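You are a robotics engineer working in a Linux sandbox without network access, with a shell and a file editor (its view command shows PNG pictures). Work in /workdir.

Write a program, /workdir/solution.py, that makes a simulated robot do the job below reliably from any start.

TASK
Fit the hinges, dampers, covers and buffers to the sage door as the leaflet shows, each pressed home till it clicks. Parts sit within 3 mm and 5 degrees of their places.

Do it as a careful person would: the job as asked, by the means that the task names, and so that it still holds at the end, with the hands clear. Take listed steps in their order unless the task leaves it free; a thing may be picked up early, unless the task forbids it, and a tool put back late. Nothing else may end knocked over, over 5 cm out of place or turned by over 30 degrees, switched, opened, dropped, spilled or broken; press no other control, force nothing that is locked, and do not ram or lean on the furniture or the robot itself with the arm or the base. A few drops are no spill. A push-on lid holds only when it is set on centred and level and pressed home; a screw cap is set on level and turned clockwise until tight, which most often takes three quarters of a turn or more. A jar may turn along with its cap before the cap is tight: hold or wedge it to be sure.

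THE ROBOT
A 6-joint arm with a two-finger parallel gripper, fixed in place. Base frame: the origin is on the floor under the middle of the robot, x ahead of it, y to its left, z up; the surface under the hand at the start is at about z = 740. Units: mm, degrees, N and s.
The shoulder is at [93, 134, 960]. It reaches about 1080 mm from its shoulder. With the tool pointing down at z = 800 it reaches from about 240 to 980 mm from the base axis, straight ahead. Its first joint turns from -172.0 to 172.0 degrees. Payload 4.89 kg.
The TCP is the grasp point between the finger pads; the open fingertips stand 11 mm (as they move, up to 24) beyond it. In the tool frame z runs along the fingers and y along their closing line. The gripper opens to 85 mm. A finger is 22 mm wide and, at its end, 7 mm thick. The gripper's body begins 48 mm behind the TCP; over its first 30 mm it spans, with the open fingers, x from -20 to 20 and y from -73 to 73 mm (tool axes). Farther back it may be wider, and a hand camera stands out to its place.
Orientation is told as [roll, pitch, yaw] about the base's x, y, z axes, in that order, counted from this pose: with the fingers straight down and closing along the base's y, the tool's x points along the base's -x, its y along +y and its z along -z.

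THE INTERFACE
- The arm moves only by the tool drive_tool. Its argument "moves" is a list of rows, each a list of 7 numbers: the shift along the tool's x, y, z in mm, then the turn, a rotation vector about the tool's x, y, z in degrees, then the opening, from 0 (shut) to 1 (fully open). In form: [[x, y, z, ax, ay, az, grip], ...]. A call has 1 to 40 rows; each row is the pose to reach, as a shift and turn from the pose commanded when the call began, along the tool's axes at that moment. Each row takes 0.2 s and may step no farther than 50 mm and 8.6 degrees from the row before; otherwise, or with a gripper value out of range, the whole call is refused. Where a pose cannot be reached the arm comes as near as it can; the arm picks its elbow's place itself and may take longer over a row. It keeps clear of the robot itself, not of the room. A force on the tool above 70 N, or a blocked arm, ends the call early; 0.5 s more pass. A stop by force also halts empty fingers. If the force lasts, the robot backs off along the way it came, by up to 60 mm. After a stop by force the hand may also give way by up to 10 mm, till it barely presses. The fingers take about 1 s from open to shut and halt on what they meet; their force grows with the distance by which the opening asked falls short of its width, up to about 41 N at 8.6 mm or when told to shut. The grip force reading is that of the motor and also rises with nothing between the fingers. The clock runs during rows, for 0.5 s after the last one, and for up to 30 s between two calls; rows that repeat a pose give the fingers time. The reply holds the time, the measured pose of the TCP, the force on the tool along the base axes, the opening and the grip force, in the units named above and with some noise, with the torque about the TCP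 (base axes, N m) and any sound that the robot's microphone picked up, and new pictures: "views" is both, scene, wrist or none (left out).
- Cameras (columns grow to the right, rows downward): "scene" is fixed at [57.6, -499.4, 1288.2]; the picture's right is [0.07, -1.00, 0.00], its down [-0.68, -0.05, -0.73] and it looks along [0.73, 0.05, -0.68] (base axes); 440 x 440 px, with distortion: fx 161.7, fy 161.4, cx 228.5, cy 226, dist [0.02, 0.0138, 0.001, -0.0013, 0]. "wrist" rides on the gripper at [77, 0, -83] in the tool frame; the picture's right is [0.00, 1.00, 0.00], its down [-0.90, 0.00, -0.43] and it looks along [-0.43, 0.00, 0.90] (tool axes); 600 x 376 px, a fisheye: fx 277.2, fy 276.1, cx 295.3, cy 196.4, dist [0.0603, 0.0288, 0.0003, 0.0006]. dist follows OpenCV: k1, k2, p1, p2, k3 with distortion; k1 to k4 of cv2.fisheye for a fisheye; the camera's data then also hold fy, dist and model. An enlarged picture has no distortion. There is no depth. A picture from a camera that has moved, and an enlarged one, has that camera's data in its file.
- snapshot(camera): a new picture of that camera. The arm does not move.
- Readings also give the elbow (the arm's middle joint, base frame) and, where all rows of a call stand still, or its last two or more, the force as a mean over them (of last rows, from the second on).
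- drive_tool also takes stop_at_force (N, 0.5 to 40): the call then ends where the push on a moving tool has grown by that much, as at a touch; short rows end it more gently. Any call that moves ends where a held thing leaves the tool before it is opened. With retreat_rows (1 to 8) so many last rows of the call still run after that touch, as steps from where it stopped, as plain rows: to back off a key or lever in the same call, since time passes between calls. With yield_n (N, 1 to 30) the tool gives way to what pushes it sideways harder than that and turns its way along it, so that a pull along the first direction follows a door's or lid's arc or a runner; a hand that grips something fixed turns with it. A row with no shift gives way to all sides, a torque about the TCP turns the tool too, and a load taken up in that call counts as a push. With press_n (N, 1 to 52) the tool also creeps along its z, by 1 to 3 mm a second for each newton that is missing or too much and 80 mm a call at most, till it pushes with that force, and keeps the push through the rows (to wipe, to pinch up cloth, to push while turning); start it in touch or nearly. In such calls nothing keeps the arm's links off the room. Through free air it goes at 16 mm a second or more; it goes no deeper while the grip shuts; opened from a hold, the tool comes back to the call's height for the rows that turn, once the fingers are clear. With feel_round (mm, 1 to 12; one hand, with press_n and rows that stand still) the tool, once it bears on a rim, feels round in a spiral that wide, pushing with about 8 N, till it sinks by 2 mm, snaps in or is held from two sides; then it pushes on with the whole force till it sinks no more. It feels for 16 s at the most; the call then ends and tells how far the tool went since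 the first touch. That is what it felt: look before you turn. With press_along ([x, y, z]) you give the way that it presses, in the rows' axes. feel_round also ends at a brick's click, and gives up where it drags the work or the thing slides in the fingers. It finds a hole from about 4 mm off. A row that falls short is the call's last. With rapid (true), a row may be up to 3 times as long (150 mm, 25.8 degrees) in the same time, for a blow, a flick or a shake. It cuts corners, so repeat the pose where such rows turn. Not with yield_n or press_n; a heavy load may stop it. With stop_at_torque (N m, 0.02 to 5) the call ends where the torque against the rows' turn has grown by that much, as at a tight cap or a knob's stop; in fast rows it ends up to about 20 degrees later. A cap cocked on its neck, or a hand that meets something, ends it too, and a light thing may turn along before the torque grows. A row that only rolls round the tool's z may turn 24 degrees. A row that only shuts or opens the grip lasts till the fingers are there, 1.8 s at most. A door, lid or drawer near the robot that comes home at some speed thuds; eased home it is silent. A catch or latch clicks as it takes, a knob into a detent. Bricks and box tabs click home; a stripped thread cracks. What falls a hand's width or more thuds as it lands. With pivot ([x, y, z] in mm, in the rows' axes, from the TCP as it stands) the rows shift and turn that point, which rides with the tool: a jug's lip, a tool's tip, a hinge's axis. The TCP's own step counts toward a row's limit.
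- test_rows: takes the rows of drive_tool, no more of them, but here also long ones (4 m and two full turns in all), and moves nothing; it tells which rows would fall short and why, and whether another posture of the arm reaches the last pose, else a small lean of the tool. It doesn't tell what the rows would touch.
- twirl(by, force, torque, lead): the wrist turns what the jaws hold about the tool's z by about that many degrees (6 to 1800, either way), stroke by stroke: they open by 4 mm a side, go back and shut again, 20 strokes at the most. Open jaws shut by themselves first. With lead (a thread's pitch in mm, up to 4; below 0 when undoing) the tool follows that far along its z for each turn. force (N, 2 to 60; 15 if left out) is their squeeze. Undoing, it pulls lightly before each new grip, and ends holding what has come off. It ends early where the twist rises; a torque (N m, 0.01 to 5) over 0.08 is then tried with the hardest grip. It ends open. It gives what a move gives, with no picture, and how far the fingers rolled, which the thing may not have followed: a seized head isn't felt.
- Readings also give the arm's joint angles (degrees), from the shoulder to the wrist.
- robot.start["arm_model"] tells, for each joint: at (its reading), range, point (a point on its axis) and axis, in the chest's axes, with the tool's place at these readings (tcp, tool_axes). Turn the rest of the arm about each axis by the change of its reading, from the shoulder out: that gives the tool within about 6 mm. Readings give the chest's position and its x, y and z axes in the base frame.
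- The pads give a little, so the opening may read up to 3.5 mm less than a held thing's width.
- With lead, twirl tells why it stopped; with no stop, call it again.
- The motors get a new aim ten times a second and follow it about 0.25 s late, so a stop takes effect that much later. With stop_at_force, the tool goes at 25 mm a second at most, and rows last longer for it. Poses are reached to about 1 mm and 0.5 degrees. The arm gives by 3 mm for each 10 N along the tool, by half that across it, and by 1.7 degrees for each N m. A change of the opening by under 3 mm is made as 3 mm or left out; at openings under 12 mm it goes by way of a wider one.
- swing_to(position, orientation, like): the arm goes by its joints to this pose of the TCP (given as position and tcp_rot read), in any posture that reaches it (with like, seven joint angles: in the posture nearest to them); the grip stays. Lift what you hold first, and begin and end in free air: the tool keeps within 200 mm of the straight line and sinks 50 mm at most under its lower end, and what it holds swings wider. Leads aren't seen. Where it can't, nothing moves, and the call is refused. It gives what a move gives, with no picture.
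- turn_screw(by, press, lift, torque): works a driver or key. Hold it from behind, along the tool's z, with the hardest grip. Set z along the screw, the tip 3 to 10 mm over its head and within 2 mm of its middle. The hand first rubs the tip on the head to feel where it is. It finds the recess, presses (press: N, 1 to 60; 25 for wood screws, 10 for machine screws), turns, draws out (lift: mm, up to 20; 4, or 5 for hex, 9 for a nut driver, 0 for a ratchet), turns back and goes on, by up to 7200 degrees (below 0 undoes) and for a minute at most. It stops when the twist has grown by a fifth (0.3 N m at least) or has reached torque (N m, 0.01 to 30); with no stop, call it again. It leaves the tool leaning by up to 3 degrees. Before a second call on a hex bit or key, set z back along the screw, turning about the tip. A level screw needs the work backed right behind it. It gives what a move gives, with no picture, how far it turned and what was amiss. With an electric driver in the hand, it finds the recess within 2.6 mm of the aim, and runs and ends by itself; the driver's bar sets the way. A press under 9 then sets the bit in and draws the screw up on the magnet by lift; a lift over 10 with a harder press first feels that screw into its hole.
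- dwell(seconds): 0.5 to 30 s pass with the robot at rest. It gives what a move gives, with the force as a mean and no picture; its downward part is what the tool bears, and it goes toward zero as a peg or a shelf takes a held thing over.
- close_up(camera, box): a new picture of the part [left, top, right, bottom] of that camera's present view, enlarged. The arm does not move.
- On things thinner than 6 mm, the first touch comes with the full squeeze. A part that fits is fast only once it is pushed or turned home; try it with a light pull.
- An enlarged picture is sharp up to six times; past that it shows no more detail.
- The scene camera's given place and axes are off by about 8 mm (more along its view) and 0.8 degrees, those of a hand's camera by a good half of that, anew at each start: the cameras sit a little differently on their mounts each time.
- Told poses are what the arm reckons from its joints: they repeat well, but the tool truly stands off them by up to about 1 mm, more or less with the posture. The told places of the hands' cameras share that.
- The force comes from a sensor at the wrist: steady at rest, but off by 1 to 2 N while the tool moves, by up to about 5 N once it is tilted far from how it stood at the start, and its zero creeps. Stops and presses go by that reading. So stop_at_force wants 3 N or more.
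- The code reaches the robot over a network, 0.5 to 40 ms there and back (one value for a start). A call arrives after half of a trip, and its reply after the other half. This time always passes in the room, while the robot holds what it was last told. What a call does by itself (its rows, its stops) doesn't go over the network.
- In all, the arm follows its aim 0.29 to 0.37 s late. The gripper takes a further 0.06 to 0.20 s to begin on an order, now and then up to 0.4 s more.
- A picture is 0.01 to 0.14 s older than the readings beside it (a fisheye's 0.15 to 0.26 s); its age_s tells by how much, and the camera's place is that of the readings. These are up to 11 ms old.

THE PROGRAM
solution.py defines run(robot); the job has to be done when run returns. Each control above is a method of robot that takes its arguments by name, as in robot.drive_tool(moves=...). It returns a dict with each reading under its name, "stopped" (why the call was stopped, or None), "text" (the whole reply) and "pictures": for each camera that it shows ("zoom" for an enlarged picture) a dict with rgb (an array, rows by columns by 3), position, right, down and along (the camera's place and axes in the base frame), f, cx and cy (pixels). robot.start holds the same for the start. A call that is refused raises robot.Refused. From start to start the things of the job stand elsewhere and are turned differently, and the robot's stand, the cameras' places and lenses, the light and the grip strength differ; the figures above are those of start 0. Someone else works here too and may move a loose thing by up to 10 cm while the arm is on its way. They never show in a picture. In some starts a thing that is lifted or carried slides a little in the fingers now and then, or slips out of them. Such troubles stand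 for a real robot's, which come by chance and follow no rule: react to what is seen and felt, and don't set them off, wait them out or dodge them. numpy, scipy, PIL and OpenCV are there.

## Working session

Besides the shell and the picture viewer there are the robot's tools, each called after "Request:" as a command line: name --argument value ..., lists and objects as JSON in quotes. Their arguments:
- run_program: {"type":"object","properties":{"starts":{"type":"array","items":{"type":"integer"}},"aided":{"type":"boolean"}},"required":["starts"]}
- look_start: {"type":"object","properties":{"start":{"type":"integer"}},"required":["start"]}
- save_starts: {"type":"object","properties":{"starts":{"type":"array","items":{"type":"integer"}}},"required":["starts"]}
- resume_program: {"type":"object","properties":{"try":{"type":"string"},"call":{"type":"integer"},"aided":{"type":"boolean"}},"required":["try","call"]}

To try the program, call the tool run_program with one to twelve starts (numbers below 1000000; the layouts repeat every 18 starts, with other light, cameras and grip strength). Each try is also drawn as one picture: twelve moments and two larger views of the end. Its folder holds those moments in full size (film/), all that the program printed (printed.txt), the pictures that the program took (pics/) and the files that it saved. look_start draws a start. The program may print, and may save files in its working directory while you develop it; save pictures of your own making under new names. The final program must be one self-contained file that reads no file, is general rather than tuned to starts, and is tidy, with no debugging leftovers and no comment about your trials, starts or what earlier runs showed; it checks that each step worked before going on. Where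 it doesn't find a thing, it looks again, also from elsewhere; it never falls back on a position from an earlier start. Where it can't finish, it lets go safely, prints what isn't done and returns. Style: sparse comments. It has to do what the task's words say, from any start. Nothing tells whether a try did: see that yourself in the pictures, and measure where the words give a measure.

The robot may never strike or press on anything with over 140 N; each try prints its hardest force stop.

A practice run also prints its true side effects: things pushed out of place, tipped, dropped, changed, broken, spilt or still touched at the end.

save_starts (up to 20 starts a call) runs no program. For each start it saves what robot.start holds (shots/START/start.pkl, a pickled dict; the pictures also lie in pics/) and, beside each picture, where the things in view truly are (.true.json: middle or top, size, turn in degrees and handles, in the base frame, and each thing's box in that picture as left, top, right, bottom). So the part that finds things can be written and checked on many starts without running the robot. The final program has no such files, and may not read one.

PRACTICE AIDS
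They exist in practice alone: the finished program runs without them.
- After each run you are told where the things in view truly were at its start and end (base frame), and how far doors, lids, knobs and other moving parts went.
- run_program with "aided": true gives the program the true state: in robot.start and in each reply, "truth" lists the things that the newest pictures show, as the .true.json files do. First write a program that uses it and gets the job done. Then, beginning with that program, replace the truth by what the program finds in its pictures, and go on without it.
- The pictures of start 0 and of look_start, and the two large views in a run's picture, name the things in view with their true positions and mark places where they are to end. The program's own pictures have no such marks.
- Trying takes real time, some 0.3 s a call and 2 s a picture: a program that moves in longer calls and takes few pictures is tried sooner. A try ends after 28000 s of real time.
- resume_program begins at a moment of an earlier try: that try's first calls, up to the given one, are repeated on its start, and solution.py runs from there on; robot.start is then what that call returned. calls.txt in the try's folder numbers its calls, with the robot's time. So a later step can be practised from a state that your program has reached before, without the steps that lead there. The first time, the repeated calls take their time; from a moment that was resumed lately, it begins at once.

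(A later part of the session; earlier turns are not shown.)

Request:
run_program --starts '[216,217,218,219,220,221,222,223,224,225,226,227]'

```text
start 216: the program ran to its end; ended at 484 s after 302 calls; force stops 0; side effects: none; picture: runs/033_start216/film.png
truly, at the start (base frame, mm): press-in hinge middle [836.0, -239.0, 770.0], turned -173.0 degrees; press-in hinge middle [607.0, -245.0, 753.0], turned -128.0 degrees; cup cover middle [425.0, -800.0, 744.0], turned 3.0 degrees; cup cover middle [329.0, -900.0, 744.0], turned -58.0 degrees; hinge damper middle [416.0, -456.0, 750.0], turned 142.0 degrees; hinge damper middle [244.0, -741.0, 750.0], turned -126.0 degrees; arm cover middle [317.0, -409.0, 745.0], turned -160.0 degrees; arm cover middle [235.0, -640.0, 745.0], turned 102.0 degrees
truly, at the end (base frame, mm): press-in hinge middle [714.0, -560.0, 793.0], turned -135.0 degrees; press-in hinge middle [558.0, -715.0, 793.0], turned -135.0 degrees; cup cover middle [685.0, -531.0, 790.0], turned -135.0 degrees; cup cover middle [529.0, -686.0, 790.0], turned -135.0 degrees; hinge damper middle [555.0, -712.0, 811.0], turned -135.0 degrees; hinge damper middle [712.0, -557.0, 811.0], turned -135.0 degrees; arm cover middle [581.0, -737.0, 806.0], turned -135.0 degrees; arm cover middle [737.0, -582.0, 806.0], turned 44.0 degrees; door buffer middle [388.0, -600.0, 787.0], turned -136.0 degrees; door buffer middle [601.0, -389.0, 787.0], turned 29.0 degrees; bored sage door middle [555.0, -555.0, 776.0], turned -135.0 degrees
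right cup cover: no cup cover to be had
all parts are fitted

start 217: the program ran to its end; ended at 614 s after 339 calls; force stops 0; side effects: none; picture: runs/033_start217/film.png
truly, at the start (base frame, mm): press-in hinge middle [265.0, 871.0, 762.0], turned -27.0 degrees; press-in hinge middle [153.0, 603.0, 753.0], turned 20.0 degrees; cup cover middle [710.0, 358.0, 744.0], turned -52.0 degrees; cup cover middle [915.0, 293.0, 744.0], turned 34.0 degrees; hinge damper middle [594.0, 169.0, 750.0], turned -23.0 degrees; hinge damper middle [767.0, 253.0, 750.0], turned -44.0 degrees; arm cover middle [810.0, 395.0, 745.0], turned -99.0 degrees; arm cover middle [764.0, 189.0, 745.0], turned -42.0 degrees; door buffer middle [304.0, 460.0, 748.0], turned -134.0 degrees
truly, at the end (base frame, mm): press-in hinge middle [645.0, 489.0, 793.0], turned -45.0 degrees; press-in hinge middle [489.0, 644.0, 793.0], turned -45.0 degrees; cup cover middle [616.0, 460.0, 790.0], turned -45.0 degrees; cup cover middle [460.0, 615.0, 790.0], turned -45.0 degrees; hinge damper middle [642.0, 486.0, 811.0], turned -45.0 degrees; hinge damper middle [487.0, 641.0, 811.0], turned -45.0 degrees; arm cover middle [668.0, 511.0, 806.0], turned -45.0 degrees; arm cover middle [512.0, 667.0, 806.0], turned -45.0 degrees; door buffer middle [531.0, 318.0, 787.0], turned 28.0 degrees; door buffer middle [319.0, 530.0, 787.0], turned 114.0 degrees; bored sage door middle [485.0, 484.0, 776.0], turned -45.0 degrees; hinge leaflet middle [697.0, 720.0, 873.0], turned -31.0 degrees
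all parts are fitted

start 218: the program ran to its end; ended at 507 s after 312 calls; force stops 0; side effects: none; picture: runs/033_start218/film.png
truly, at the start (base frame, mm): press-in hinge middle [791.0, 554.0, 754.0], turned -100.0 degrees; press-in hinge middle [867.0, 425.0, 753.0], turned -28.0 degrees; cup cover middle [634.0, -303.0, 744.0], turned -152.0 degrees; cup cover middle [853.0, -315.0, 744.0], turned 23.0 degrees; hinge damper middle [540.0, -86.0, 750.0], turned -179.0 degrees; hinge damper middle [788.0, -167.0, 750.0], turned -38.0 degrees; arm cover middle [539.0, -161.0, 745.0], turned -125.0 degrees; arm cover middle [622.0, -210.0, 745.0], turned -6.0 degrees; door buffer middle [600.0, 397.0, 746.0], turned -59.0 degrees; door buffer middle [640.0, 462.0, 746.0], turned -139.0 degrees
truly, at the end (base frame, mm): press-in hinge middle [851.0, -9.0, 793.0], turned -90.0 degrees; press-in hinge middle [850.0, 211.0, 793.0], turned -90.0 degrees; cup cover middle [809.0, 211.0, 790.0], turned -90.0 degrees; cup cover middle [810.0, -9.0, 790.0], turned -90.0 degrees; hinge damper middle [846.0, 211.0, 811.0], turned -90.0 degrees; hinge damper middle [847.0, -9.0, 811.0], turned -90.0 degrees; arm cover middle [882.0, 211.0, 806.0], turned -90.0 degrees; arm cover middle [883.0, -9.0, 806.0], turned 90.0 degrees; door buffer middle [649.0, 250.0, 787.0], turned 73.0 degrees; door buffer middle [650.0, -50.0, 787.0], turned -60.0 degrees; bored sage door middle [734.0, 100.0, 776.0], turned -90.0 degrees; hinge leaflet middle [1006.0, 45.0, 873.0], turned -92.0 degrees
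right buffer: the buffer didn't find its seat
all parts are fitted

start 219: the program ran to its end; ended at 509 s after 313 calls; force stops 0; side effects: none; picture: runs/033_start219/film.png
truly, at the start (base frame, mm): press-in hinge middle [831.0, 642.0, 770.0], turned -69.0 degrees; press-in hinge middle [748.0, 451.0, 755.0], turned 84.0 degrees; cup cover middle [835.0, -155.0, 744.0], turned -160.0 degrees; cup cover middle [730.0, -117.0, 744.0], turned -6.0 degrees; hinge damper middle [504.0, -274.0, 750.0], turned -81.0 degrees; hinge damper middle [638.0, -168.0, 750.0], turned 15.0 degrees; arm cover middle [643.0, -233.0, 745.0], turned -90.0 degrees; arm cover middle [733.0, -60.0, 745.0], turned -67.0 degrees; door buffer middle [437.0, 476.0, 746.0], turned -91.0 degrees
truly, at the end (base frame, mm): press-in hinge middle [801.0, 90.0, 793.0], turned -90.0 degrees; press-in hinge middle [801.0, 310.0, 793.0], turned -90.0 degrees; cup cover middle [760.0, 90.0, 790.0], turned -90.0 degrees; cup cover middle [760.0, 310.0, 790.0], turned -90.0 degrees; hinge damper middle [797.0, 90.0, 811.0], turned -90.0 degrees; hinge damper middle [797.0, 310.0, 811.0], turned -90.0 degrees; arm cover middle [833.0, 90.0, 806.0], turned -90.0 degrees; arm cover middle [833.0, 310.0, 806.0], turned -90.0 degrees; door buffer middle [601.0, 50.0, 787.0], turned -47.0 degrees; door buffer middle [600.0, 350.0, 787.0], turned 82.0 degrees; bored sage door middle [685.0, 200.0, 776.0], turned -90.0 degrees
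right hinge: the hinge isn't where it was
right cup cover: the cup cover slipped out
all parts are fitted

start 220: the program ran to its end; ended at 529 s after 324 calls; force stops 0; side effects: none; picture: runs/033_start220/film.png
truly, at the start (base frame, mm): press-in hinge middle [822.0, 578.0, 756.0], turned -177.0 degrees; press-in hinge middle [516.0, 499.0, 753.0], turned 54.0 degrees; cup cover middle [681.0, -190.0, 744.0], turned -73.0 degrees; cup cover middle [612.0, -325.0, 744.0], turned 1.0 degrees; hinge damper middle [427.0, 4.0, 750.0], turned 111.0 degrees; hinge damper middle [841.0, -161.0, 750.0], turned 41.0 degrees; arm cover middle [506.0, 75.0, 745.0], turned 3.0 degrees; arm cover middle [754.0, -339.0, 745.0], turned 144.0 degrees; door buffer middle [761.0, 401.0, 746.0], turned 68.0 degrees; door buffer middle [493.0, 356.0, 746.0], turned -169.0 degrees; bored sage door middle [685.0, 150.0, 776.0], turned -90.0 degrees
truly, at the end (base frame, mm): press-in hinge middle [800.0, 40.0, 793.0], turned -90.0 degrees; press-in hinge middle [801.0, 260.0, 793.0], turned -90.0 degrees; cup cover middle [760.0, 260.0, 790.0], turned -91.0 degrees; cup cover middle [759.0, 40.0, 790.0], turned -90.0 degrees; hinge damper middle [796.0, 40.0, 811.0], turned -90.0 degrees; hinge damper middle [797.0, 260.0, 811.0], turned -91.0 degrees; arm cover middle [832.0, 40.0, 806.0], turned -90.0 degrees; arm cover middle [833.0, 260.0, 806.0], turned 90.0 degrees; door buffer middle [599.0, 1.0, 787.0], turned -146.0 degrees; door buffer middle [600.0, 301.0, 787.0], turned 63.0 degrees; bored sage door middle [685.0, 150.0, 776.0], turned -90.0 degrees
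right buffer: the buffer isn't where it was
all parts are fitted

start 221: the program ran to its end; ended at 488 s after 293 calls; force stops 0; side effects: none; picture: runs/033_start221/film.png
truly, at the start (base frame, mm): press-in hinge middle [894.0, 456.0, 770.0], turned 124.0 degrees; press-in hinge middle [615.0, 419.0, 753.0], turned 6.0 degrees; cup cover middle [505.0, 6.0, 744.0], turned 132.0 degrees; cup cover middle [566.0, -94.0, 744.0], turned -127.0 degrees; hinge damper middle [813.0, -170.0, 750.0], turned 0.0 degrees; hinge damper middle [815.0, -240.0, 750.0], turned 141.0 degrees; arm cover middle [721.0, -133.0, 745.0], turned 75.0 degrees; arm cover middle [669.0, -236.0, 745.0], turned 53.0 degrees; door buffer middle [743.0, 607.0, 746.0], turned 155.0 degrees
truly, at the end (base frame, mm): press-in hinge middle [901.0, -10.0, 793.0], turned -90.0 degrees; press-in hinge middle [901.0, 210.0, 793.0], turned -90.0 degrees; cup cover middle [860.0, 210.0, 790.0], turned -90.0 degrees; cup cover middle [860.0, -10.0, 790.0], turned -90.0 degrees; hinge damper middle [897.0, 210.0, 811.0], turned -90.0 degrees; hinge damper middle [897.0, -10.0, 811.0], turned -90.0 degrees; arm cover middle [933.0, -10.0, 806.0], turned 89.0 degrees; arm cover middle [933.0, 210.0, 806.0], turned 89.0 degrees; door buffer middle [700.0, -50.0, 787.0], turned -54.0 degrees; door buffer middle [700.0, 250.0, 787.0], turned 95.0 degrees; bored sage door middle [785.0, 100.0, 776.0], turned -90.0 degrees; hinge leaflet middle [1085.0, 2.0, 873.0], turned -80.0 degrees
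all parts are fitted

start 222: the program ran to its end; ended at 556 s after 306 calls; force stops 0; side effects: none; picture: runs/033_start222/film.png
truly, at the start (base frame, mm): press-in hinge middle [818.0, 446.0, 765.0], turned 114.0 degrees; press-in hinge middle [785.0, 600.0, 753.0], turned -79.0 degrees; cup cover middle [646.0, -176.0, 744.0], turned 139.0 degrees; cup cover middle [779.0, -183.0, 744.0], turned -134.0 degrees; hinge damper middle [516.0, 33.0, 750.0], turned 126.0 degrees; hinge damper middle [736.0, -254.0, 750.0], turned 112.0 degrees; arm cover middle [554.0, -299.0, 745.0], turned 58.0 degrees; arm cover middle [796.0, -260.0, 745.0], turned -160.0 degrees; door buffer middle [623.0, 357.0, 746.0], turned 105.0 degrees; door buffer middle [524.0, 217.0, 746.0], turned 164.0 degrees; hinge rest middle [731.0, 463.0, 756.0], turned -96.0 degrees
truly, at the end (base frame, mm): press-in hinge middle [801.0, -10.0, 793.0], turned -90.0 degrees; press-in hinge middle [802.0, 211.0, 793.0], turned -90.0 degrees; cup cover middle [761.0, 211.0, 790.0], turned -90.0 degrees; cup cover middle [760.0, -9.0, 790.0], turned -90.0 degrees; hinge damper middle [797.0, -9.0, 811.0], turned -90.0 degrees; hinge damper middle [798.0, 211.0, 811.0], turned -90.0 degrees; arm cover middle [833.0, -10.0, 806.0], turned 90.0 degrees; arm cover middle [834.0, 210.0, 806.0], turned 90.0 degrees; door buffer middle [600.0, -49.0, 787.0], turned -61.0 degrees; door buffer middle [601.0, 251.0, 787.0], turned 44.0 degrees; bored sage door middle [686.0, 101.0, 776.0], turned -90.0 degrees
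all parts are fitted

start 223: the program ran to its end; ended at 540 s after 330 calls; force stops 0; side effects: none; picture: runs/033_start223/film.png
truly, at the start (base frame, mm): press-in hinge middle [714.0, 373.0, 759.0], turned 115.0 degrees; press-in hinge middle [802.0, 456.0, 765.0], turned 36.0 degrees; cup cover middle [659.0, -365.0, 744.0], turned -140.0 degrees; cup cover middle [372.0, -150.0, 744.0], turned -27.0 degrees; hinge damper middle [804.0, -171.0, 750.0], turned -1.0 degrees; hinge damper middle [513.0, -193.0, 750.0], turned -172.0 degrees; arm cover middle [731.0, -135.0, 745.0], turned -62.0 degrees; arm cover middle [587.0, -138.0, 745.0], turned 18.0 degrees; door buffer middle [505.0, 472.0, 746.0], turned 109.0 degrees; door buffer middle [522.0, 252.0, 746.0], turned 132.0 degrees; bored sage door middle [685.0, 100.0, 776.0], turned -90.0 degrees
truly, at the end (base frame, mm): press-in hinge middle [801.0, -10.0, 793.0], turned -90.0 degrees; press-in hinge middle [801.0, 210.0, 793.0], turned -90.0 degrees; cup cover middle [760.0, -10.0, 790.0], turned -90.0 degrees; cup cover middle [760.0, 210.0, 790.0], turned -90.0 degrees; hinge damper middle [797.0, 210.0, 811.0], turned -90.0 degrees; hinge damper middle [797.0, -10.0, 811.0], turned -90.0 degrees; arm cover middle [833.0, -11.0, 806.0], turned 90.0 degrees; arm cover middle [833.0, 209.0, 806.0], turned -91.0 degrees; door buffer middle [600.0, -50.0, 787.0], turned -53.0 degrees; door buffer middle [600.0, 250.0, 787.0], turned 48.0 degrees; bored sage door middle [685.0, 100.0, 776.0], turned -90.0 degrees; hinge leaflet middle [962.0, 91.0, 873.0], turned -93.0 degrees
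left cup cover: the arm was stopped on its way
back to front
all parts are fitted

start 224: the program ran to its end; ended at 587 s after 325 calls; force stops 0; side effects: none; picture: runs/033_start224/film.png
truly, at the start (base frame, mm): press-in hinge middle [351.0, 780.0, 765.0], turned -135.0 degrees; press-in hinge middle [196.0, 948.0, 753.0], turned -48.0 degrees; cup cover middle [508.0, 351.0, 744.0], turned -168.0 degrees; cup cover middle [925.0, 543.0, 744.0], turned -155.0 degrees; hinge damper middle [621.0, 222.0, 750.0], turned -117.0 degrees; hinge damper middle [716.0, 410.0, 750.0], turned 69.0 degrees; arm cover middle [677.0, 269.0, 745.0], turned 115.0 degrees; arm cover middle [788.0, 230.0, 745.0], turned -92.0 degrees; door buffer middle [345.0, 561.0, 748.0], turned -135.0 degrees; door buffer middle [188.0, 590.0, 746.0], turned 80.0 degrees; bored sage door middle [520.0, 590.0, 776.0], turned -45.0 degrees
truly, at the end (base frame, mm): press-in hinge middle [524.0, 750.0, 793.0], turned -45.0 degrees; press-in hinge middle [680.0, 594.0, 793.0], turned -45.0 degrees; cup cover middle [495.0, 721.0, 790.0], turned -45.0 degrees; cup cover middle [651.0, 565.0, 790.0], turned -45.0 degrees; hinge damper middle [677.0, 591.0, 811.0], turned -45.0 degrees; hinge damper middle [521.0, 747.0, 811.0], turned -44.0 degrees; arm cover middle [547.0, 773.0, 806.0], turned -45.0 degrees; arm cover middle [703.0, 617.0, 806.0], turned 135.0 degrees; door buffer middle [566.0, 424.0, 787.0], turned 18.0 degrees; door buffer middle [354.0, 636.0, 787.0], turned 140.0 degrees; bored sage door middle [520.0, 590.0, 776.0], turned -45.0 degrees
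all parts are fitted

start 225: the program ran to its end; ended at 647 s after 377 calls; force stops 0; side effects: none; picture: runs/033_start225/film.png
truly, at the start (base frame, mm): press-in hinge middle [716.0, 533.0, 756.0], turned -107.0 degrees; press-in hinge middle [855.0, 443.0, 770.0], turned -86.0 degrees; cup cover middle [475.0, -29.0, 744.0], turned 126.0 degrees; cup cover middle [880.0, -161.0, 744.0], turned -143.0 degrees; hinge damper middle [609.0, -389.0, 750.0], turned -17.0 degrees; hinge damper middle [970.0, -236.0, 750.0], turned -60.0 degrees; arm cover middle [663.0, -134.0, 745.0], turned -114.0 degrees; arm cover middle [696.0, -254.0, 745.0], turned 4.0 degrees; door buffer middle [521.0, 270.0, 746.0], turned -20.0 degrees; door buffer middle [757.0, 353.0, 746.0], turned -60.0 degrees
truly, at the end (base frame, mm): press-in hinge middle [851.0, 210.0, 793.0], turned -90.0 degrees; press-in hinge middle [852.0, -10.0, 793.0], turned -90.0 degrees; cup cover middle [811.0, -10.0, 790.0], turned -90.0 degrees; cup cover middle [810.0, 210.0, 790.0], turned -90.0 degrees; hinge damper middle [847.0, 210.0, 811.0], turned -90.0 degrees; hinge damper middle [848.0, -10.0, 811.0], turned -90.0 degrees; arm cover middle [884.0, -10.0, 806.0], turned 91.0 degrees; arm cover middle [883.0, 210.0, 806.0], turned 90.0 degrees; door buffer middle [651.0, -51.0, 787.0], turned -51.0 degrees; door buffer middle [650.0, 249.0, 787.0], turned 58.0 degrees; bored sage door middle [735.0, 100.0, 776.0], turned -90.0 degrees; hinge leaflet middle [1042.0, 74.0, 873.0], turned -89.0 degrees
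right hinge: the arm was stopped on its way
right hinge: the hinge isn't where it was
all parts are fitted

start 226: the program ran to its end; ended at 529 s after 307 calls; force stops 0; side effects: none; picture: runs/033_start226/film.png
truly, at the start (base frame, mm): press-in hinge middle [684.0, 344.0, 756.0], turned -149.0 degrees; press-in hinge middle [553.0, 265.0, 753.0], turned -32.0 degrees; cup cover middle [838.0, -403.0, 744.0], turned 55.0 degrees; cup cover middle [548.0, -374.0, 744.0], turned -15.0 degrees; hinge damper middle [467.0, -282.0, 750.0], turned 96.0 degrees; hinge damper middle [671.0, -386.0, 750.0], turned -75.0 degrees; arm cover middle [506.0, -176.0, 745.0], turned 74.0 degrees; arm cover middle [702.0, -332.0, 745.0], turned -21.0 degrees; door buffer middle [430.0, 96.0, 746.0], turned 158.0 degrees; hinge rest middle [680.0, 245.0, 756.0], turned -90.0 degrees; bored sage door middle [685.0, -100.0, 776.0], turned -90.0 degrees
truly, at the end (base frame, mm): press-in hinge middle [800.0, 10.0, 793.0], turned -90.0 degrees; press-in hinge middle [801.0, -210.0, 793.0], turned -89.0 degrees; cup cover middle [760.0, -210.0, 790.0], turned -89.0 degrees; cup cover middle [759.0, 10.0, 790.0], turned -90.0 degrees; hinge damper middle [797.0, -210.0, 811.0], turned -89.0 degrees; hinge damper middle [796.0, 10.0, 811.0], turned -90.0 degrees; arm cover middle [832.0, 10.0, 806.0], turned 90.0 degrees; arm cover middle [833.0, -209.0, 806.0], turned 91.0 degrees; door buffer middle [599.0, 49.0, 787.0], turned 67.0 degrees; door buffer middle [600.0, -251.0, 787.0], turned -55.0 degrees; bored sage door middle [685.0, -100.0, 776.0], turned -90.0 degrees
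right buffer: the buffer isn't where it was
all parts are fitted

start 227: the program ran to its end; ended at 557 s after 350 calls; force stops 0; side effects: none; picture: runs/033_start227/film.png
truly, at the start (base frame, mm): press-in hinge middle [221.0, 756.0, 754.0], turned -140.0 degrees; press-in hinge middle [410.0, 871.0, 753.0], turned -46.0 degrees; cup cover middle [537.0, 240.0, 744.0], turned 28.0 degrees; cup cover middle [731.0, 241.0, 744.0], turned -8.0 degrees; hinge damper middle [692.0, 308.0, 750.0], turned 59.0 degrees; hinge damper middle [827.0, 452.0, 750.0], turned 146.0 degrees; arm cover middle [893.0, 244.0, 745.0], turned -138.0 degrees; arm cover middle [871.0, 407.0, 745.0], turned 8.0 degrees; door buffer middle [113.0, 846.0, 746.0], turned -105.0 degrees; door buffer middle [76.0, 872.0, 746.0], turned -174.0 degrees
truly, at the end (base frame, mm): press-in hinge middle [489.0, 715.0, 793.0], turned -45.0 degrees; press-in hinge middle [645.0, 560.0, 793.0], turned -45.0 degrees; cup cover middle [616.0, 531.0, 790.0], turned -45.0 degrees; cup cover middle [460.0, 686.0, 790.0], turned -45.0 degrees; hinge damper middle [486.0, 713.0, 811.0], turned -45.0 degrees; hinge damper middle [642.0, 557.0, 811.0], turned -45.0 degrees; arm cover middle [512.0, 738.0, 806.0], turned -45.0 degrees; arm cover middle [668.0, 582.0, 806.0], turned 134.0 degrees; door buffer middle [531.0, 389.0, 787.0], turned -126.0 degrees; door buffer middle [319.0, 601.0, 787.0], turned 131.0 degrees; bored sage door middle [485.0, 556.0, 776.0], turned -45.0 degrees
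left cup cover: the arm was stopped on its way
right cup cover: the arm was stopped on its way
right damper: the arm was stopped on its way
right buffer: the arm was stopped on its way
all parts are fitted
```

```bash
cd /workdir; ls runs/033_start216 | grep -v '^v' ; for s in 216 223 225 227 219 218; do echo == $s; grep -n 'STOP\|!!!' runs/033_start$s/log.txt | cut -c1-260; done
```

```text
calls.txt
film
film.png
log.txt
pics
printed.txt
solution.py
== 216
76:[ 219.5 c137 v41] !!! right cup cover: no cup cover to be had
205:[ 484.0 c302 v65] !!! all parts are fitted
== 223
68:[ 221.4 c133 v40]    STOP stopped in row 4: the held thing left the tool; the commanded pose is now the measured one [-0.3  0.9  0.8]
69:[ 221.4 c133 v40] !!! left cup cover: the arm was stopped on its way
105:[ 296.4 c180 v50] !!! back to front
222:[ 540.5 c330 v71] !!! all parts are fitted
== 225
47:[ 164.4 c101 v36]    STOP stopped in row 9: the held thing left the tool; the commanded pose is now the measured one [-1.1  0.3  0.4]
48:[ 164.4 c101 v36] !!! right hinge: the arm was stopped on its way
65:[ 237.3 c139 v43] !!! right hinge: the hinge isn't where it was
240:[ 647.5 c377 v75] !!! all parts are fitted
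== 227
65:[ 192.8 c128 v34]    STOP stopped in row 15: the held thing left the tool; the commanded pose is now the measured one [-0.07  0.62  0.41]
66:[ 192.8 c128 v34] !!! left cup cover: the arm was stopped on its way
78:[ 220.7 c142 v38]    STOP stopped in row 3: the held thing left the tool; the commanded pose is now the measured one [0.5 0.6 0.2]
103:[ 267.4 c172 v42]    STOP stopped in row 6: the held thing left the tool; the commanded pose is now the measured one [ 0.76 -0.37  0.53]
104:[ 267.4 c172 v42] !!! right cup cover: the arm was stopped on its way
151:[ 367.1 c232 v51]    STOP stopped in row 11: the held thing left the tool; the commanded pose is now the measured one [ 0.1 -0.3 -0.1]
152:[ 367.1 c232 v51] !!! right damper: the arm was stopped on its way
226:[ 517.8 c325 v66]    STOP stopped in row 18: the held thing left the tool; the commanded pose is now the measured one [0.8 0.5 0.4]
227:[ 517.8 c325 v66] !!! right buffer: the arm was stopped on its way
244:[ 557.0 c350 v71] !!! all parts are fitted
== 219
45:[ 144.1 c88 v32] !!! right hinge: the hinge isn't where it was
90:[ 248.4 c152 v41]    STOP stopped in row 3: the held thing left the tool; the commanded pose is now the measured one [ 0.7 -0.2 -0.7]
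92:[ 248.4 c152 v41] !!! right cup cover: the cup cover slipped out
223:[ 509.1 c313 v64] !!! all parts are fitted
== 218
198:[ 454.4 c281 v56] !!! right buffer: the buffer didn't find its seat
218:[ 507.2 c312 v61] !!! all parts are fitted
```

```bash
cd /workdir; grep -n 'right cup cover' -A28 runs/033_start216/log.txt | cut -c1-200 | head -70; grep -n "identify" runs/033_start216/log.txt | head -30 | cut -c1-200
```

```text
75:[ 219.5 c137 v41] ===== right cup cover
76:[ 219.5 c137 v41] !!! right cup cover: no cup cover to be had
77-[ 226.0 c138 v41] inspect [403.3  84.7 -38. ]
78-[ 231.2 c142 v43]   identify [400.6  83.1 -38. ] 1297 34 -0.85 -> ('cup cover', array([403.3,  83.2, -41.9]), array([ 0., -0., -1.])) 1.8s
79-[ 231.2 c142 v43] pick turn cup cover [403.3  83.2 -41.9] cost 65 w 22.6 open 43 lean 10/10 [-3.93  0.   22.76]
80-[ 235.8 c144 v44]   fit CUP_COVER [ 0.83  0.11  0.02 -0.    0.   -0.04] 1.0
81-[ 235.8 c144 v44]   fit CUP_COVER [-0.83 -0.11  0.02  0.   -0.   -0.04] 1.0
82-[ 241.1 c147 v44]   touch -0.14 lat [ 0.49 -0.04] True
83-[ 241.1 c147 v44]   fit CUP_COVER [-0.07  0.    0.04  0.    0.01 -0.  ] 1.0
84-[ 245.1 c150 v44]   picked True width 23.2 37.6 [0.04 0.   0.58 0.   0.08 0.  ]
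85-[ 245.1 c150 v44] set down [-0.   3.9 20.3]
86-[ 257.5 c155 v44]   touch 0.37 lat [0.37 0.23] True
87-[ 260.1 c157 v44] pick fit cup cover [ 0.  0. -2.] cost 29 w 67.6 open 84 lean 0/0 [ 0.    0.   14.63]
88-[ 262.4 c159 v45]   fit CUP_COVER [ 0.35  0.01  0.06  0.    0.   -0.31] 1.0
89-[ 262.4 c159 v45]   fit CUP_COVER [-0.35 -0.06  0.05 -0.01  0.   -0.37] 0.98
90-[ 268.1 c162 v45]   touch -0.33 lat [-0.35  0.13] True
91-[ 268.1 c162 v45]   fit CUP_COVER [ 0.01  0.22  0.07  0.   -0.   -0.01] 1.0
92-[ 273.0 c165 v45]   picked True width 67.9 37.5 [-0.29  0.    0.01  0.   -0.01  0.  ]
93-[ 278.0 c168 v46]   in hand [ 0.05  0.    0.   -0.07  0.04  0.14] 1.0 free [ 0.02  0.    0.05 -0.07 -0.02  0.14] 1.0
94-[ 278.0 c168 v46]   took [ 0.05  0.    0.   -0.07  0.04  0.14]
95-[ 278.0 c168 v46]   fit HINGE [ 0.23  0.22  0.    0.   -0.   -0.11] 0.85
96-[ 278.0 c168 v46]   fit HINGE [-0.09 -0.13  0.    0.   -0.   -0.06] 0.86
97-[ 283.2 c171 v46]   touch 0.89 lat [-0.34  0.33] True
98-[ 284.9 c172 v46]   push 16 [-0.05  0.9   0.79] F [-1.1   2.67 12.99] w 67.9
99-[ 286.5 c173 v46]    heard  snap
100-[ 286.5 c173 v46]   push 23 [-0.2   0.48 -0.21] F [-2.11  4.49 21.18] w 67.9
101-[ 288.1 c174 v46]   push 2 [-0.2   0.62 -0.21] F [-0.35  1.09  5.55] w 67.9
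102-[ 290.5 c177 v47]   fit CUP_COVER [-0.05 -0.18  0.3   0.06 -0.02  0.16] 0.94
103-[ 290.5 c177 v47] ===== left damper
104-[ 290.5 c177 v47] pick fit damper [351.1 -89.5 -35.6] cost 34 w 23.4 open 43 lean 0/0 [ 0.    0.   19.87]
7:[  39.0 c33 v14]   identify [269.   77.9 -38. ] 1326 32 -0.91 -> ('cup cover', array([264.7,  80.8, -42.1]), array([ 0., -0., -1.])) 1.8s
8:[  39.0 c33 v14]   identify [163.7  85.8 -38. ] 118 15 -1.27 -> None 6.6s
10:[  51.8 c37 v16]   identify [  30.9 -166.9  -38. ] 882 20 -0.29 -> ('damper', array([  28. , -168.2,  -34.9]), array([-0.  ,  0.02, -1.  ])) 2.2s
11:[  51.8 c37 v16]   identify [  63.3 -229.2  -38. ] 182 14 0.15 -> None 7.2s
13:[  65.7 c41 v18]   identify [-268.9   55.2  -38. ] 143 9 -0.06 -> ('buffer', array([-268.1,   56. ,  -39.8]), array([1., 0., 0.])) 0.6s
15:[  70.9 c45 v20]   identify [403.2  77.2 -38. ] 1319 33 -0.92 -> ('cup cover', array([403.3,  84.7, -44.8]), array([-0.  ,  0.05, -1.  ])) 5.5s
17:[  80.3 c49 v22]   identify [349.4 -84.7 -38. ] 843 21 -0.32 -> ('damper', array([351.1, -89.5, -35.6]), array([ 0.,  0., -1.])) 0.9s
19:[  85.5 c53 v24]   identify [ 286.6 -165.9  -38. ] 577 17 -0.83 -> ('arm cover', array([ 285.9, -165.8,  -40.3]), array([ 0., -0., -1.])) 1.4s
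21:[  91.8 c57 v26]   identify [-253.7 -182.   -38. ] 2544 57 -0.27 -> ('hinge', array([-255.9, -182.5,  -32.6]), array([ 0.  ,  0.31, -0.95])) 3.1s
23:[  99.7 c61 v28]   identify [  65.  -271.7  -38. ] 610 17 -0.68 -> ('arm cover', array([  64.7, -271.9,  -40.4]), array([-0.,  0., -1.])) 1.6s
25:[ 105.5 c65 v30]   identify [ -86.7 -171.3  -38. ] 150 8 0.04 -> ('buffer', array([ -87.1, -170.8,  -39.8]), array([1., 0., 0.])) 0.5s
27:[ 110.5 c69 v32]   identify [-431.   -26.8  -26. ] 2620 59 -0.11 -> ('hinge', array([-421.7,  -24.5,  -16. ]), array([-0.,  0., -1.])) 3.1s
78:[ 231.2 c142 v43]   identify [400.6  83.1 -38. ] 1297 34 -0.85 -> ('cup cover', array([403.3,  83.2, -41.9]), array([ 0., -0., -1.])) 1.8s
```

View /workdir/runs/033_start227/film.png

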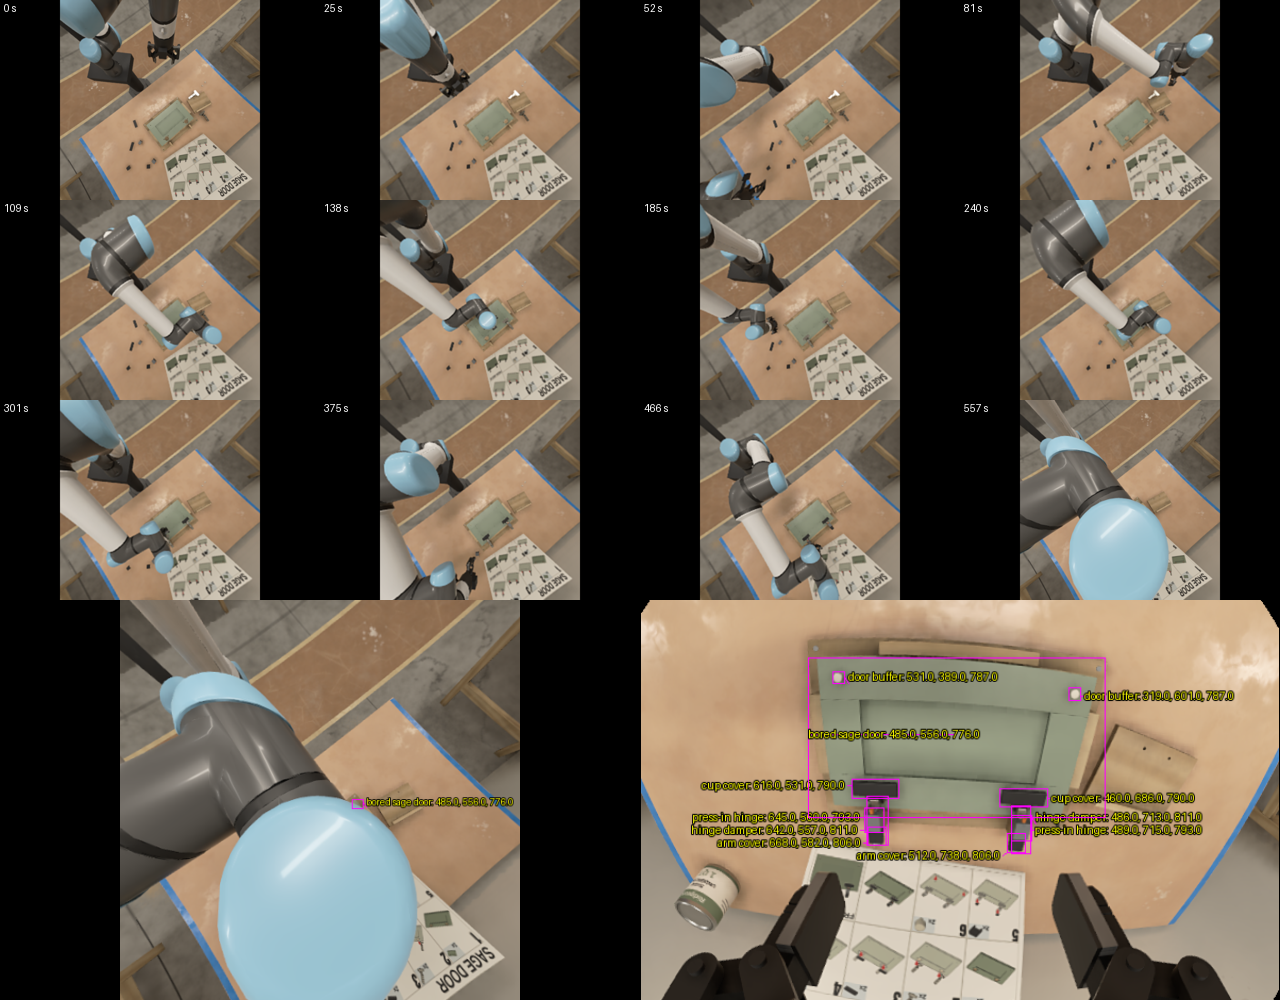

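```bash
cd /workdir; sed -n 180,218p runs/033_start218/log.txt | cut -c1-170; echo; sed -n 40,72p runs/033_start225/log.txt | cut -c1-190
```

```text
[ 415.4 c259 v54] pick fit buffer [-361.   -94.5  -39.8] cost 158 w 12.3 open 32 lean 10/80 [-20.25   0.    15.81]
[ 419.0 c261 v55]   fit BUFFER [-0.   -0.06  0.09 -0.26 -0.   -0.  ] 1.0
[ 424.1 c264 v55]   touch -0.19 lat [ 0.5  -0.13] True
[ 424.1 c264 v55]   fit BUFFER [-0.  -0.  -0.3  0.  -0.  -0. ] 1.0
[ 428.1 c267 v55]   picked True width 12.4 27.6 [ 0.31  0.   -0.38 -0.    0.    0.  ]
[ 434.4 c269 v56]   in hand [-0.26 -0.5  -0.01  0.01 -0.1   0.14] 0.65 free [-0.24 -0.5  -0.01  0.01 -0.18  0.14] 0.65
[ 434.4 c269 v56]   took [-0.26 -0.5  -0.01  0.01 -0.1   0.14]
[ 434.4 c269 v56]   fit BUFFER_HOLE [ 0.68 -0.31 -0.    0.   -0.    0.  ] 1.0
[ 434.4 c269 v56]   fit BUFFER_HOLE [ 0.22  0.09 -0.    0.   -0.    0.  ] 1.0
[ 440.1 c273 v56]   touch 6.67 lat [ 0.03 -0.53] True
[ 442.0 c274 v56]   push 6 [-0.67 -0.23  6.27] F [-1.3  2.4  5.3] w 12.4
[ 443.8 c275 v56]   push 6 [0.13 1.77 6.37] F [-4.4  1.4  5.7] w 12.4
[ 445.7 c276 v56]   push 6 [-0.46 -1.23  6.67] F [-0.2  4.2  5.3] w 12.4
[ 447.5 c277 v56]   push 6 [2.23 1.18 6.87] F [-4.3  2.1  7.9] w 12.4
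[ 449.4 c278 v56]   push 6 [-2.67  0.97  6.57] F [-0.7  2.3  7.6] w 12.4
[ 451.3 c279 v56]   push 6 [ 0.44 -3.12  6.67] F [-2.   3.2  4.4] w 12.4
[ 453.1 c280 v56]   push 6 [3.23 0.78 6.87] F [-3.6  2.7  7.5] w 12.4
[ 454.4 c281 v56]   push 6 [0.53 0.28 6.67] F [-2.58  1.83  6.35] w 12.4
[ 454.4 c281 v56] !!! right buffer: the buffer didn't find its seat
[ 455.6 c282 v56] set down [-352.  -105.3  -20.3]
[ 466.6 c286 v56]   touch -0.1 lat [-0.4  0.5] True
[ 469.1 c288 v56] inspect [-361.2  -94.4  -38. ]
[ 473.2 c292 v58]   identify [-359.2  -93.3  -38. ] 143 9 0.04 -> ('buffer', array([-361.2,  -92.9,  -39.8]), array([ 1., -0.,  0.])) 0.5s
[ 473.2 c292 v58] pick fit buffer [-361.2  -92.9  -39.8] cost 189 w 12.3 open 21 lean 10/80 [-20.25   0.    15.81]
[ 476.0 c294 v59]   fit BUFFER [-0.    0.25 -0.11  0.19 -0.   -0.  ] 1.0
[ 481.1 c297 v59]   touch -0.05 lat [ 0.18 -0.02] True
[ 481.1 c297 v59]   fit BUFFER [-0.   -0.   -0.18  0.01 -0.   -0.  ] 1.0
[ 484.8 c300 v59]   picked True width 12.0 28.2 [-0.33  0.    0.5   0.   -0.1   0.  ]
[ 491.2 c302 v60]   in hand [-0.67 -0.36 -0.03  0.01 -0.31  0.11] 0.91 free [-0.58 -0.36 -0.08  0.01 -0.63  0.1 ] 0.91
[ 491.2 c302 v60]   took [-0.67 -0.36 -0.03  0.01 -0.31  0.11]
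[ 491.2 c302 v60]   fit BUFFER_HOLE [-0.05 -1.01  0.    0.   -0.    0.  ] 0.96
[ 491.2 c302 v60]   fit BUFFER_HOLE [-0.12  0.19 -0.    0.   -0.    0.  ] 1.0
[ 496.5 c305 v60]   touch 0.46 lat [-0.37  0.25] True
[ 498.2 c306 v60]   push 16 [-0.27  0.25  0.16] F [-1.48  2.62 13.14] w 12.0
[ 499.8 c307 v60]    heard  snap
[ 499.8 c307 v60]   push 23 [-0.17  0.75 -1.44] F [-0.85  2.75 19.92] w 12.0
[ 501.5 c308 v60]   push 2 [-0.27  0.65 -1.14] F [-2.2   2.68  5.82] w 12.0
[ 504.6 c311 v61]   fit BUFFER [0.78 0.53 0.15 0.02 0.05 0.04] 0.94
[ 507.2 c312 v61] !!! all parts are fitted

[ 149.0 c91 v35]    heard  snap
[ 149.0 c91 v35]   push 27 [-0.23  0.15 -0.4 ] F [-4.94 -0.82 19.3 ] w 0.0
[ 150.8 c92 v35]   push 2 [-0.23  0.25  0.  ] F [-1.32 -0.4   7.14] w 0.0
[ 152.1 c93 v35] ===== right hinge
[ 152.1 c93 v35] pick fit hinge [-342.6  120.4  -16.7] cost 29 w 17.8 open 38 lean 1/0 [ 0.   23.5  33.08]
[ 153.8 c95 v36]   fit HINGE [ 0.49 -1.13 -1.01  0.55  0.19  0.  ] 0.88
[ 161.9 c100 v36]   picked True width 18.1 39.3 [ 0.73  0.   -0.17  0.   -0.02  0.  ]
[ 164.4 c101 v36]    STOP stopped in row 9: the held thing left the tool; the commanded pose is now the measured one [-1.1  0.3  0.4]
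[ 164.4 c101 v36] !!! right hinge: the arm was stopped on its way
[ 167.2 c103 v36] inspect [-87.9 130.5 -29. ]
[ 170.4 c107 v38] inspect [-238.3  191.3  -38. ]
[ 174.1 c111 v40]   identify [-238.4  185.7  -38. ] 1603 57 -0.09 -> ('hinge', array([-236. ,  188.4,  -28.7]), array([0.69, 0.  , 0.73])) 5.5s
[ 174.1 c111 v40] pick turn hinge [-236.   188.4  -28.7] cost 110 w 20.0 open 40 lean 3/40 [-42.76 -11.    -8.54]
[ 183.5 c113 v41]   fit HINGE [-0.42  0.38  0.2  -0.14  0.24  0.31] 0.73
[ 191.6 c118 v41]   picked True width 19.9 38.7 [-0.48  0.   -0.15  0.    0.01  0.  ]
[ 191.6 c118 v41] set down [-39.4 -42.8  26.5]
[ 201.4 c122 v41]   touch -0.61 lat [-0.13 -0.03] True
[ 204.4 c124 v41] pick turn hinge [ 0.   0.  11.8] cost 158 w 17.8 open 38 lean 60/70 [-0.   77.84  1.81]
[ 209.7 c126 v42]   fit HINGE [ 0.71 -1.33 -0.23  0.76  0.1  -0.37] 0.79
[ 217.7 c131 v42]   picked True width 18.1 38.9 [ 0.37  0.   -0.01 -0.    0.06 -0.  ]
[ 217.7 c131 v42] set down [ -0.  -35.   75.6]
[ 230.6 c135 v42]   touch -1.31 lat [-0.05 -0.05] True
[ 233.2 c137 v42] pick fit hinge [ 0.   0.  40.5] cost 69 w 17.8 open 38 lean 40/10 [ 0.   31.4  34.28]
[ 237.3 c139 v43]   fit HINGE [ 0.31 -5.53 -5.51 -1.14  0.31  0.87] 0.15
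[ 237.3 c139 v43]   grip 18.1
[ 237.3 c139 v43] !!! right hinge: the hinge isn't where it was
[ 238.7 c140 v43] inspect [0. 0. 2.]
[ 242.9 c144 v45]   identify [ -8.7 -37.5   2. ] 3471 61 -0.01 -> ('hinge', array([ -0.4, -43.3,   7.9]), array([-0.  ,  0.21, -0.98])) 2.8s
[ 242.9 c144 v45]   identify [ 12.9 -58.4   8. ] 168 25 -0.81 -> None 5.2s
[ 242.9 c144 v45]   identify [  36.7 -132.9    2. ] 98 14 -0.04 -> None 0.9s
[ 242.9 c144 v45] pick fit hinge [ -0.4 -43.3   7.9] cost 41 w 17.8 open 38 lean 12/0 [ 0.   28.   33.08]
[ 254.2 c146 v46]   fit HINGE [-0.35  0.02  0.57 -0.06  0.01  0.02] 0.85
[ 262.3 c151 v46]   picked True width 18.1 38.7 [ 0.24  0.   -0.36 -0.   -0.16 -0.  ]
```

```bash
cd /workdir; cat show.py; cat dev.py | head -60; python3 show.py b218 ov 033_start218:56 033_start218:60 2>&1 | tail -3; ls runs/033_start218/film
```

```text
# show.py out run:n run:n ...   (raw + believed things)
exec(open('/workdir/dev.py').read())
ims=[];lab=[]
for a in sys.argv[3:]:
    run,n=a.split(':'); v,room,S=rec(run,int(n))
    items=[(t.shape,inv(v.pose)@t.pose,S.screens(v,t.middle,[t])) for t in room.things if t.kind and apply(inv(v.pose),t.middle)[2]>0]
    if room.held: items.append((room.held.shape,inv(v.pose)@room.held.pose,[v.hand]))
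    ims.append(v.rgb[::-1,::-1,::-1] if sys.argv[2]=='raw' else overlay(v,items)[::-1,::-1]); lab.append(a)
grid(ims,min(4,len(ims)),f'view/{sys.argv[1]}.png',size=480,labels=lab)
import pickle,glob,json,time,sys,os
for _f in sorted(glob.glob('/workdir/src/*.py')): exec(compile(open(_f).read(),_f,'exec'))
np.set_printoptions(precision=2,suppress=True,linewidth=170)
def load(f,fix=None):
    o=pickle.load(open(f,'rb')); v=View(list(o['pictures'].values())[0],fix); v.o=o; return v
def loadpng(f,fix=None):
    d=json.load(open(f[:-4]+'.json')); d['rgb']=cv2.imread(f)[...,::-1].copy(); return View(d,fix)
def overlay(view,items,up=1,crop=False):
    im=cv2.resize(view.rgb[...,::-1],None,fx=up,fy=up,interpolation=cv2.INTER_CUBIC); allp=[]
    for shape,T,screens in items:
        m=match_edges(view,shape,T,0.6,screens)
        if m is None: continue
        allp.append(m['uv'])
        for uv,f,s in zip(m['uv'],m['found'],m['sure']):
            good=s>.3 and abs(f)<max(1.2,.3*m['scale'])
            cv2.circle(im,tuple(np.round(((uv+.5)*up-.5)*16).astype(int)),14,(0,255,0) if good else (0,0,255),-1,cv2.LINE_AA,4)
    if crop and allp:
        p=np.vstack(allp)*up; c=(p.min(0)+p.max(0))/2; h=int((p.max(0)-p.min(0)).max()/2+15)
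        im=cv2.getRectSubPix(im,(2*h,2*h),tuple(map(float,c)))
    return im
def grid(ims,cols,out,size=None,labels=None):
    if size: ims=[cv2.resize(i,(size,int(size*i.shape[0]/i.shape[1])),interpolation=cv2.INTER_AREA if i.shape[1]>size else cv2.INTER_CUBIC) for i in ims]
    h=max(i.shape[0] for i in ims); w=max(i.shape[1] for i in ims); rows=(len(ims)+cols-1)//cols
    o=np.zeros((rows*h,cols*w,3),np.uint8)
    for k,i in enumerate(ims):
        o[k//cols*h:k//cols*h+i.shape[0],k%cols*w:k%cols*w+i.shape[1]]=i if i.ndim==3 else i[...,None]
        if labels: cv2.putText(o,str(labels[k]),(k%cols*w+4,k//cols*h+16),0,.5,(255,0,0),1,cv2.LINE_AA)
    cv2.imwrite(out,o)
def loadv(f,fix=None):
    d=pickle.load(open(f,'rb')); t=d['told']
    v=View(dict(position=t[:3,3],right=t[:3,0],down=t[:3,1],along=t[:3,2],rgb=d['rgb'],f=d['f'][0],fy=d['f'][1],cx=d['centre'][0],cy=d['centre'][1]),d['fix'] if fix is None else fix)
    v.tool=d['tool']; v.mount=d['mount']; v.width=d['width']; v.fix=d['fix'] if fix is None else fix
    v.hand=(finger_shape(d['width']),inv(d['mount']@v.fix)); return v
RUNS={s:f'/workdir/runs/016_start{s}' if s in (0,1,2,3,4,5,6,8) else f'/workdir/runs/017_start{s}' for s in range(18)}
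def data(s):
    d=pickle.load(open(RUNS[s]+'/door.pkl','rb')); fs=sorted(glob.glob(RUNS[s]+'/v*.pkl')); n=len(fs)-len(d['log'])
    d['first']=loadv(fs[n-5],d['fix']); d['views']=[(tag,loadv(f),t) for (tag,t),f in zip(d['log'],fs[n:])]
    return d
class FakeArm:
    def __init__(s,start):
        s.kin=Kinematics(start); s.side=1
def room_of(s,known=True):
    d=data(s); arm=FakeArm(pickle.load(open('/workdir/shots/4/start.pkl','rb'))); room=Room(arm); room.add(JIG,d['door']); room.table=d['door'][2,3]-46
    for o in d['seen'] if known else []:
        if o['name']=='hinge rest': room.add(REST,flat(*o['centre'][:2],room.table,o['yaw']))
        if o['name']=='hinge leaflet': room.add(LEAFLET,flat(*o['centre'][:2],room.table,o['yaw']))
    return d,arm,room
TRUE={'press-in hinge':HINGES,'cup cover':CUP_COVERS,'hinge damper':DAMPERS,'arm cover':ARM_COVERS,'door buffer':BUFFERS}
def rec(run,n):
    f=f'/workdir/runs/{run}/v{n:03d}.pkl'; d=pickle.load(open(f,'rb')); v=loadv(f)
    arm=FakeArm(pickle.load(open('/workdir/shots/4/start.pkl','rb'))); arm.eye=d['mount']@d['fix']; room=Room(arm); room.table=d['table']
    KS={id(k.shape):k for k in KINDS}
    for nm,T,fit in d['things']:
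        t=room.add(globals()[nm],T,KS.get(id(globals()[nm]))); t.fitted=fit
    if d['held']: sh=globals()[d['held'][0]]; room.held=Thing(sh,v.tool@d['held'][1],KS[id(sh)]); room.hold=d['held'][1]
    v.d=d; return v,room,Sight(arm,room,d['door'],d['hue'])
def nearest(v,room):
    return min([t for t in room.things if t.kind],key=lambda t:norm(v.project(t.middle)[0]-v.size/2)+1e4*(apply(inv(v.pose),t.middle)[2]<0))
                                                                ~~~~~~~^^^^^^^^^
  File "<string>", line 13, in overlay
KeyError: 'uv'
00_0s.png
01_26s.png
02_62s.png
03_85s.png
04_113s.png
05_146s.png
06_183s.png
07_228s.png
08_285s.png
09_334s.png
10_413s.png
11_507s.png
```

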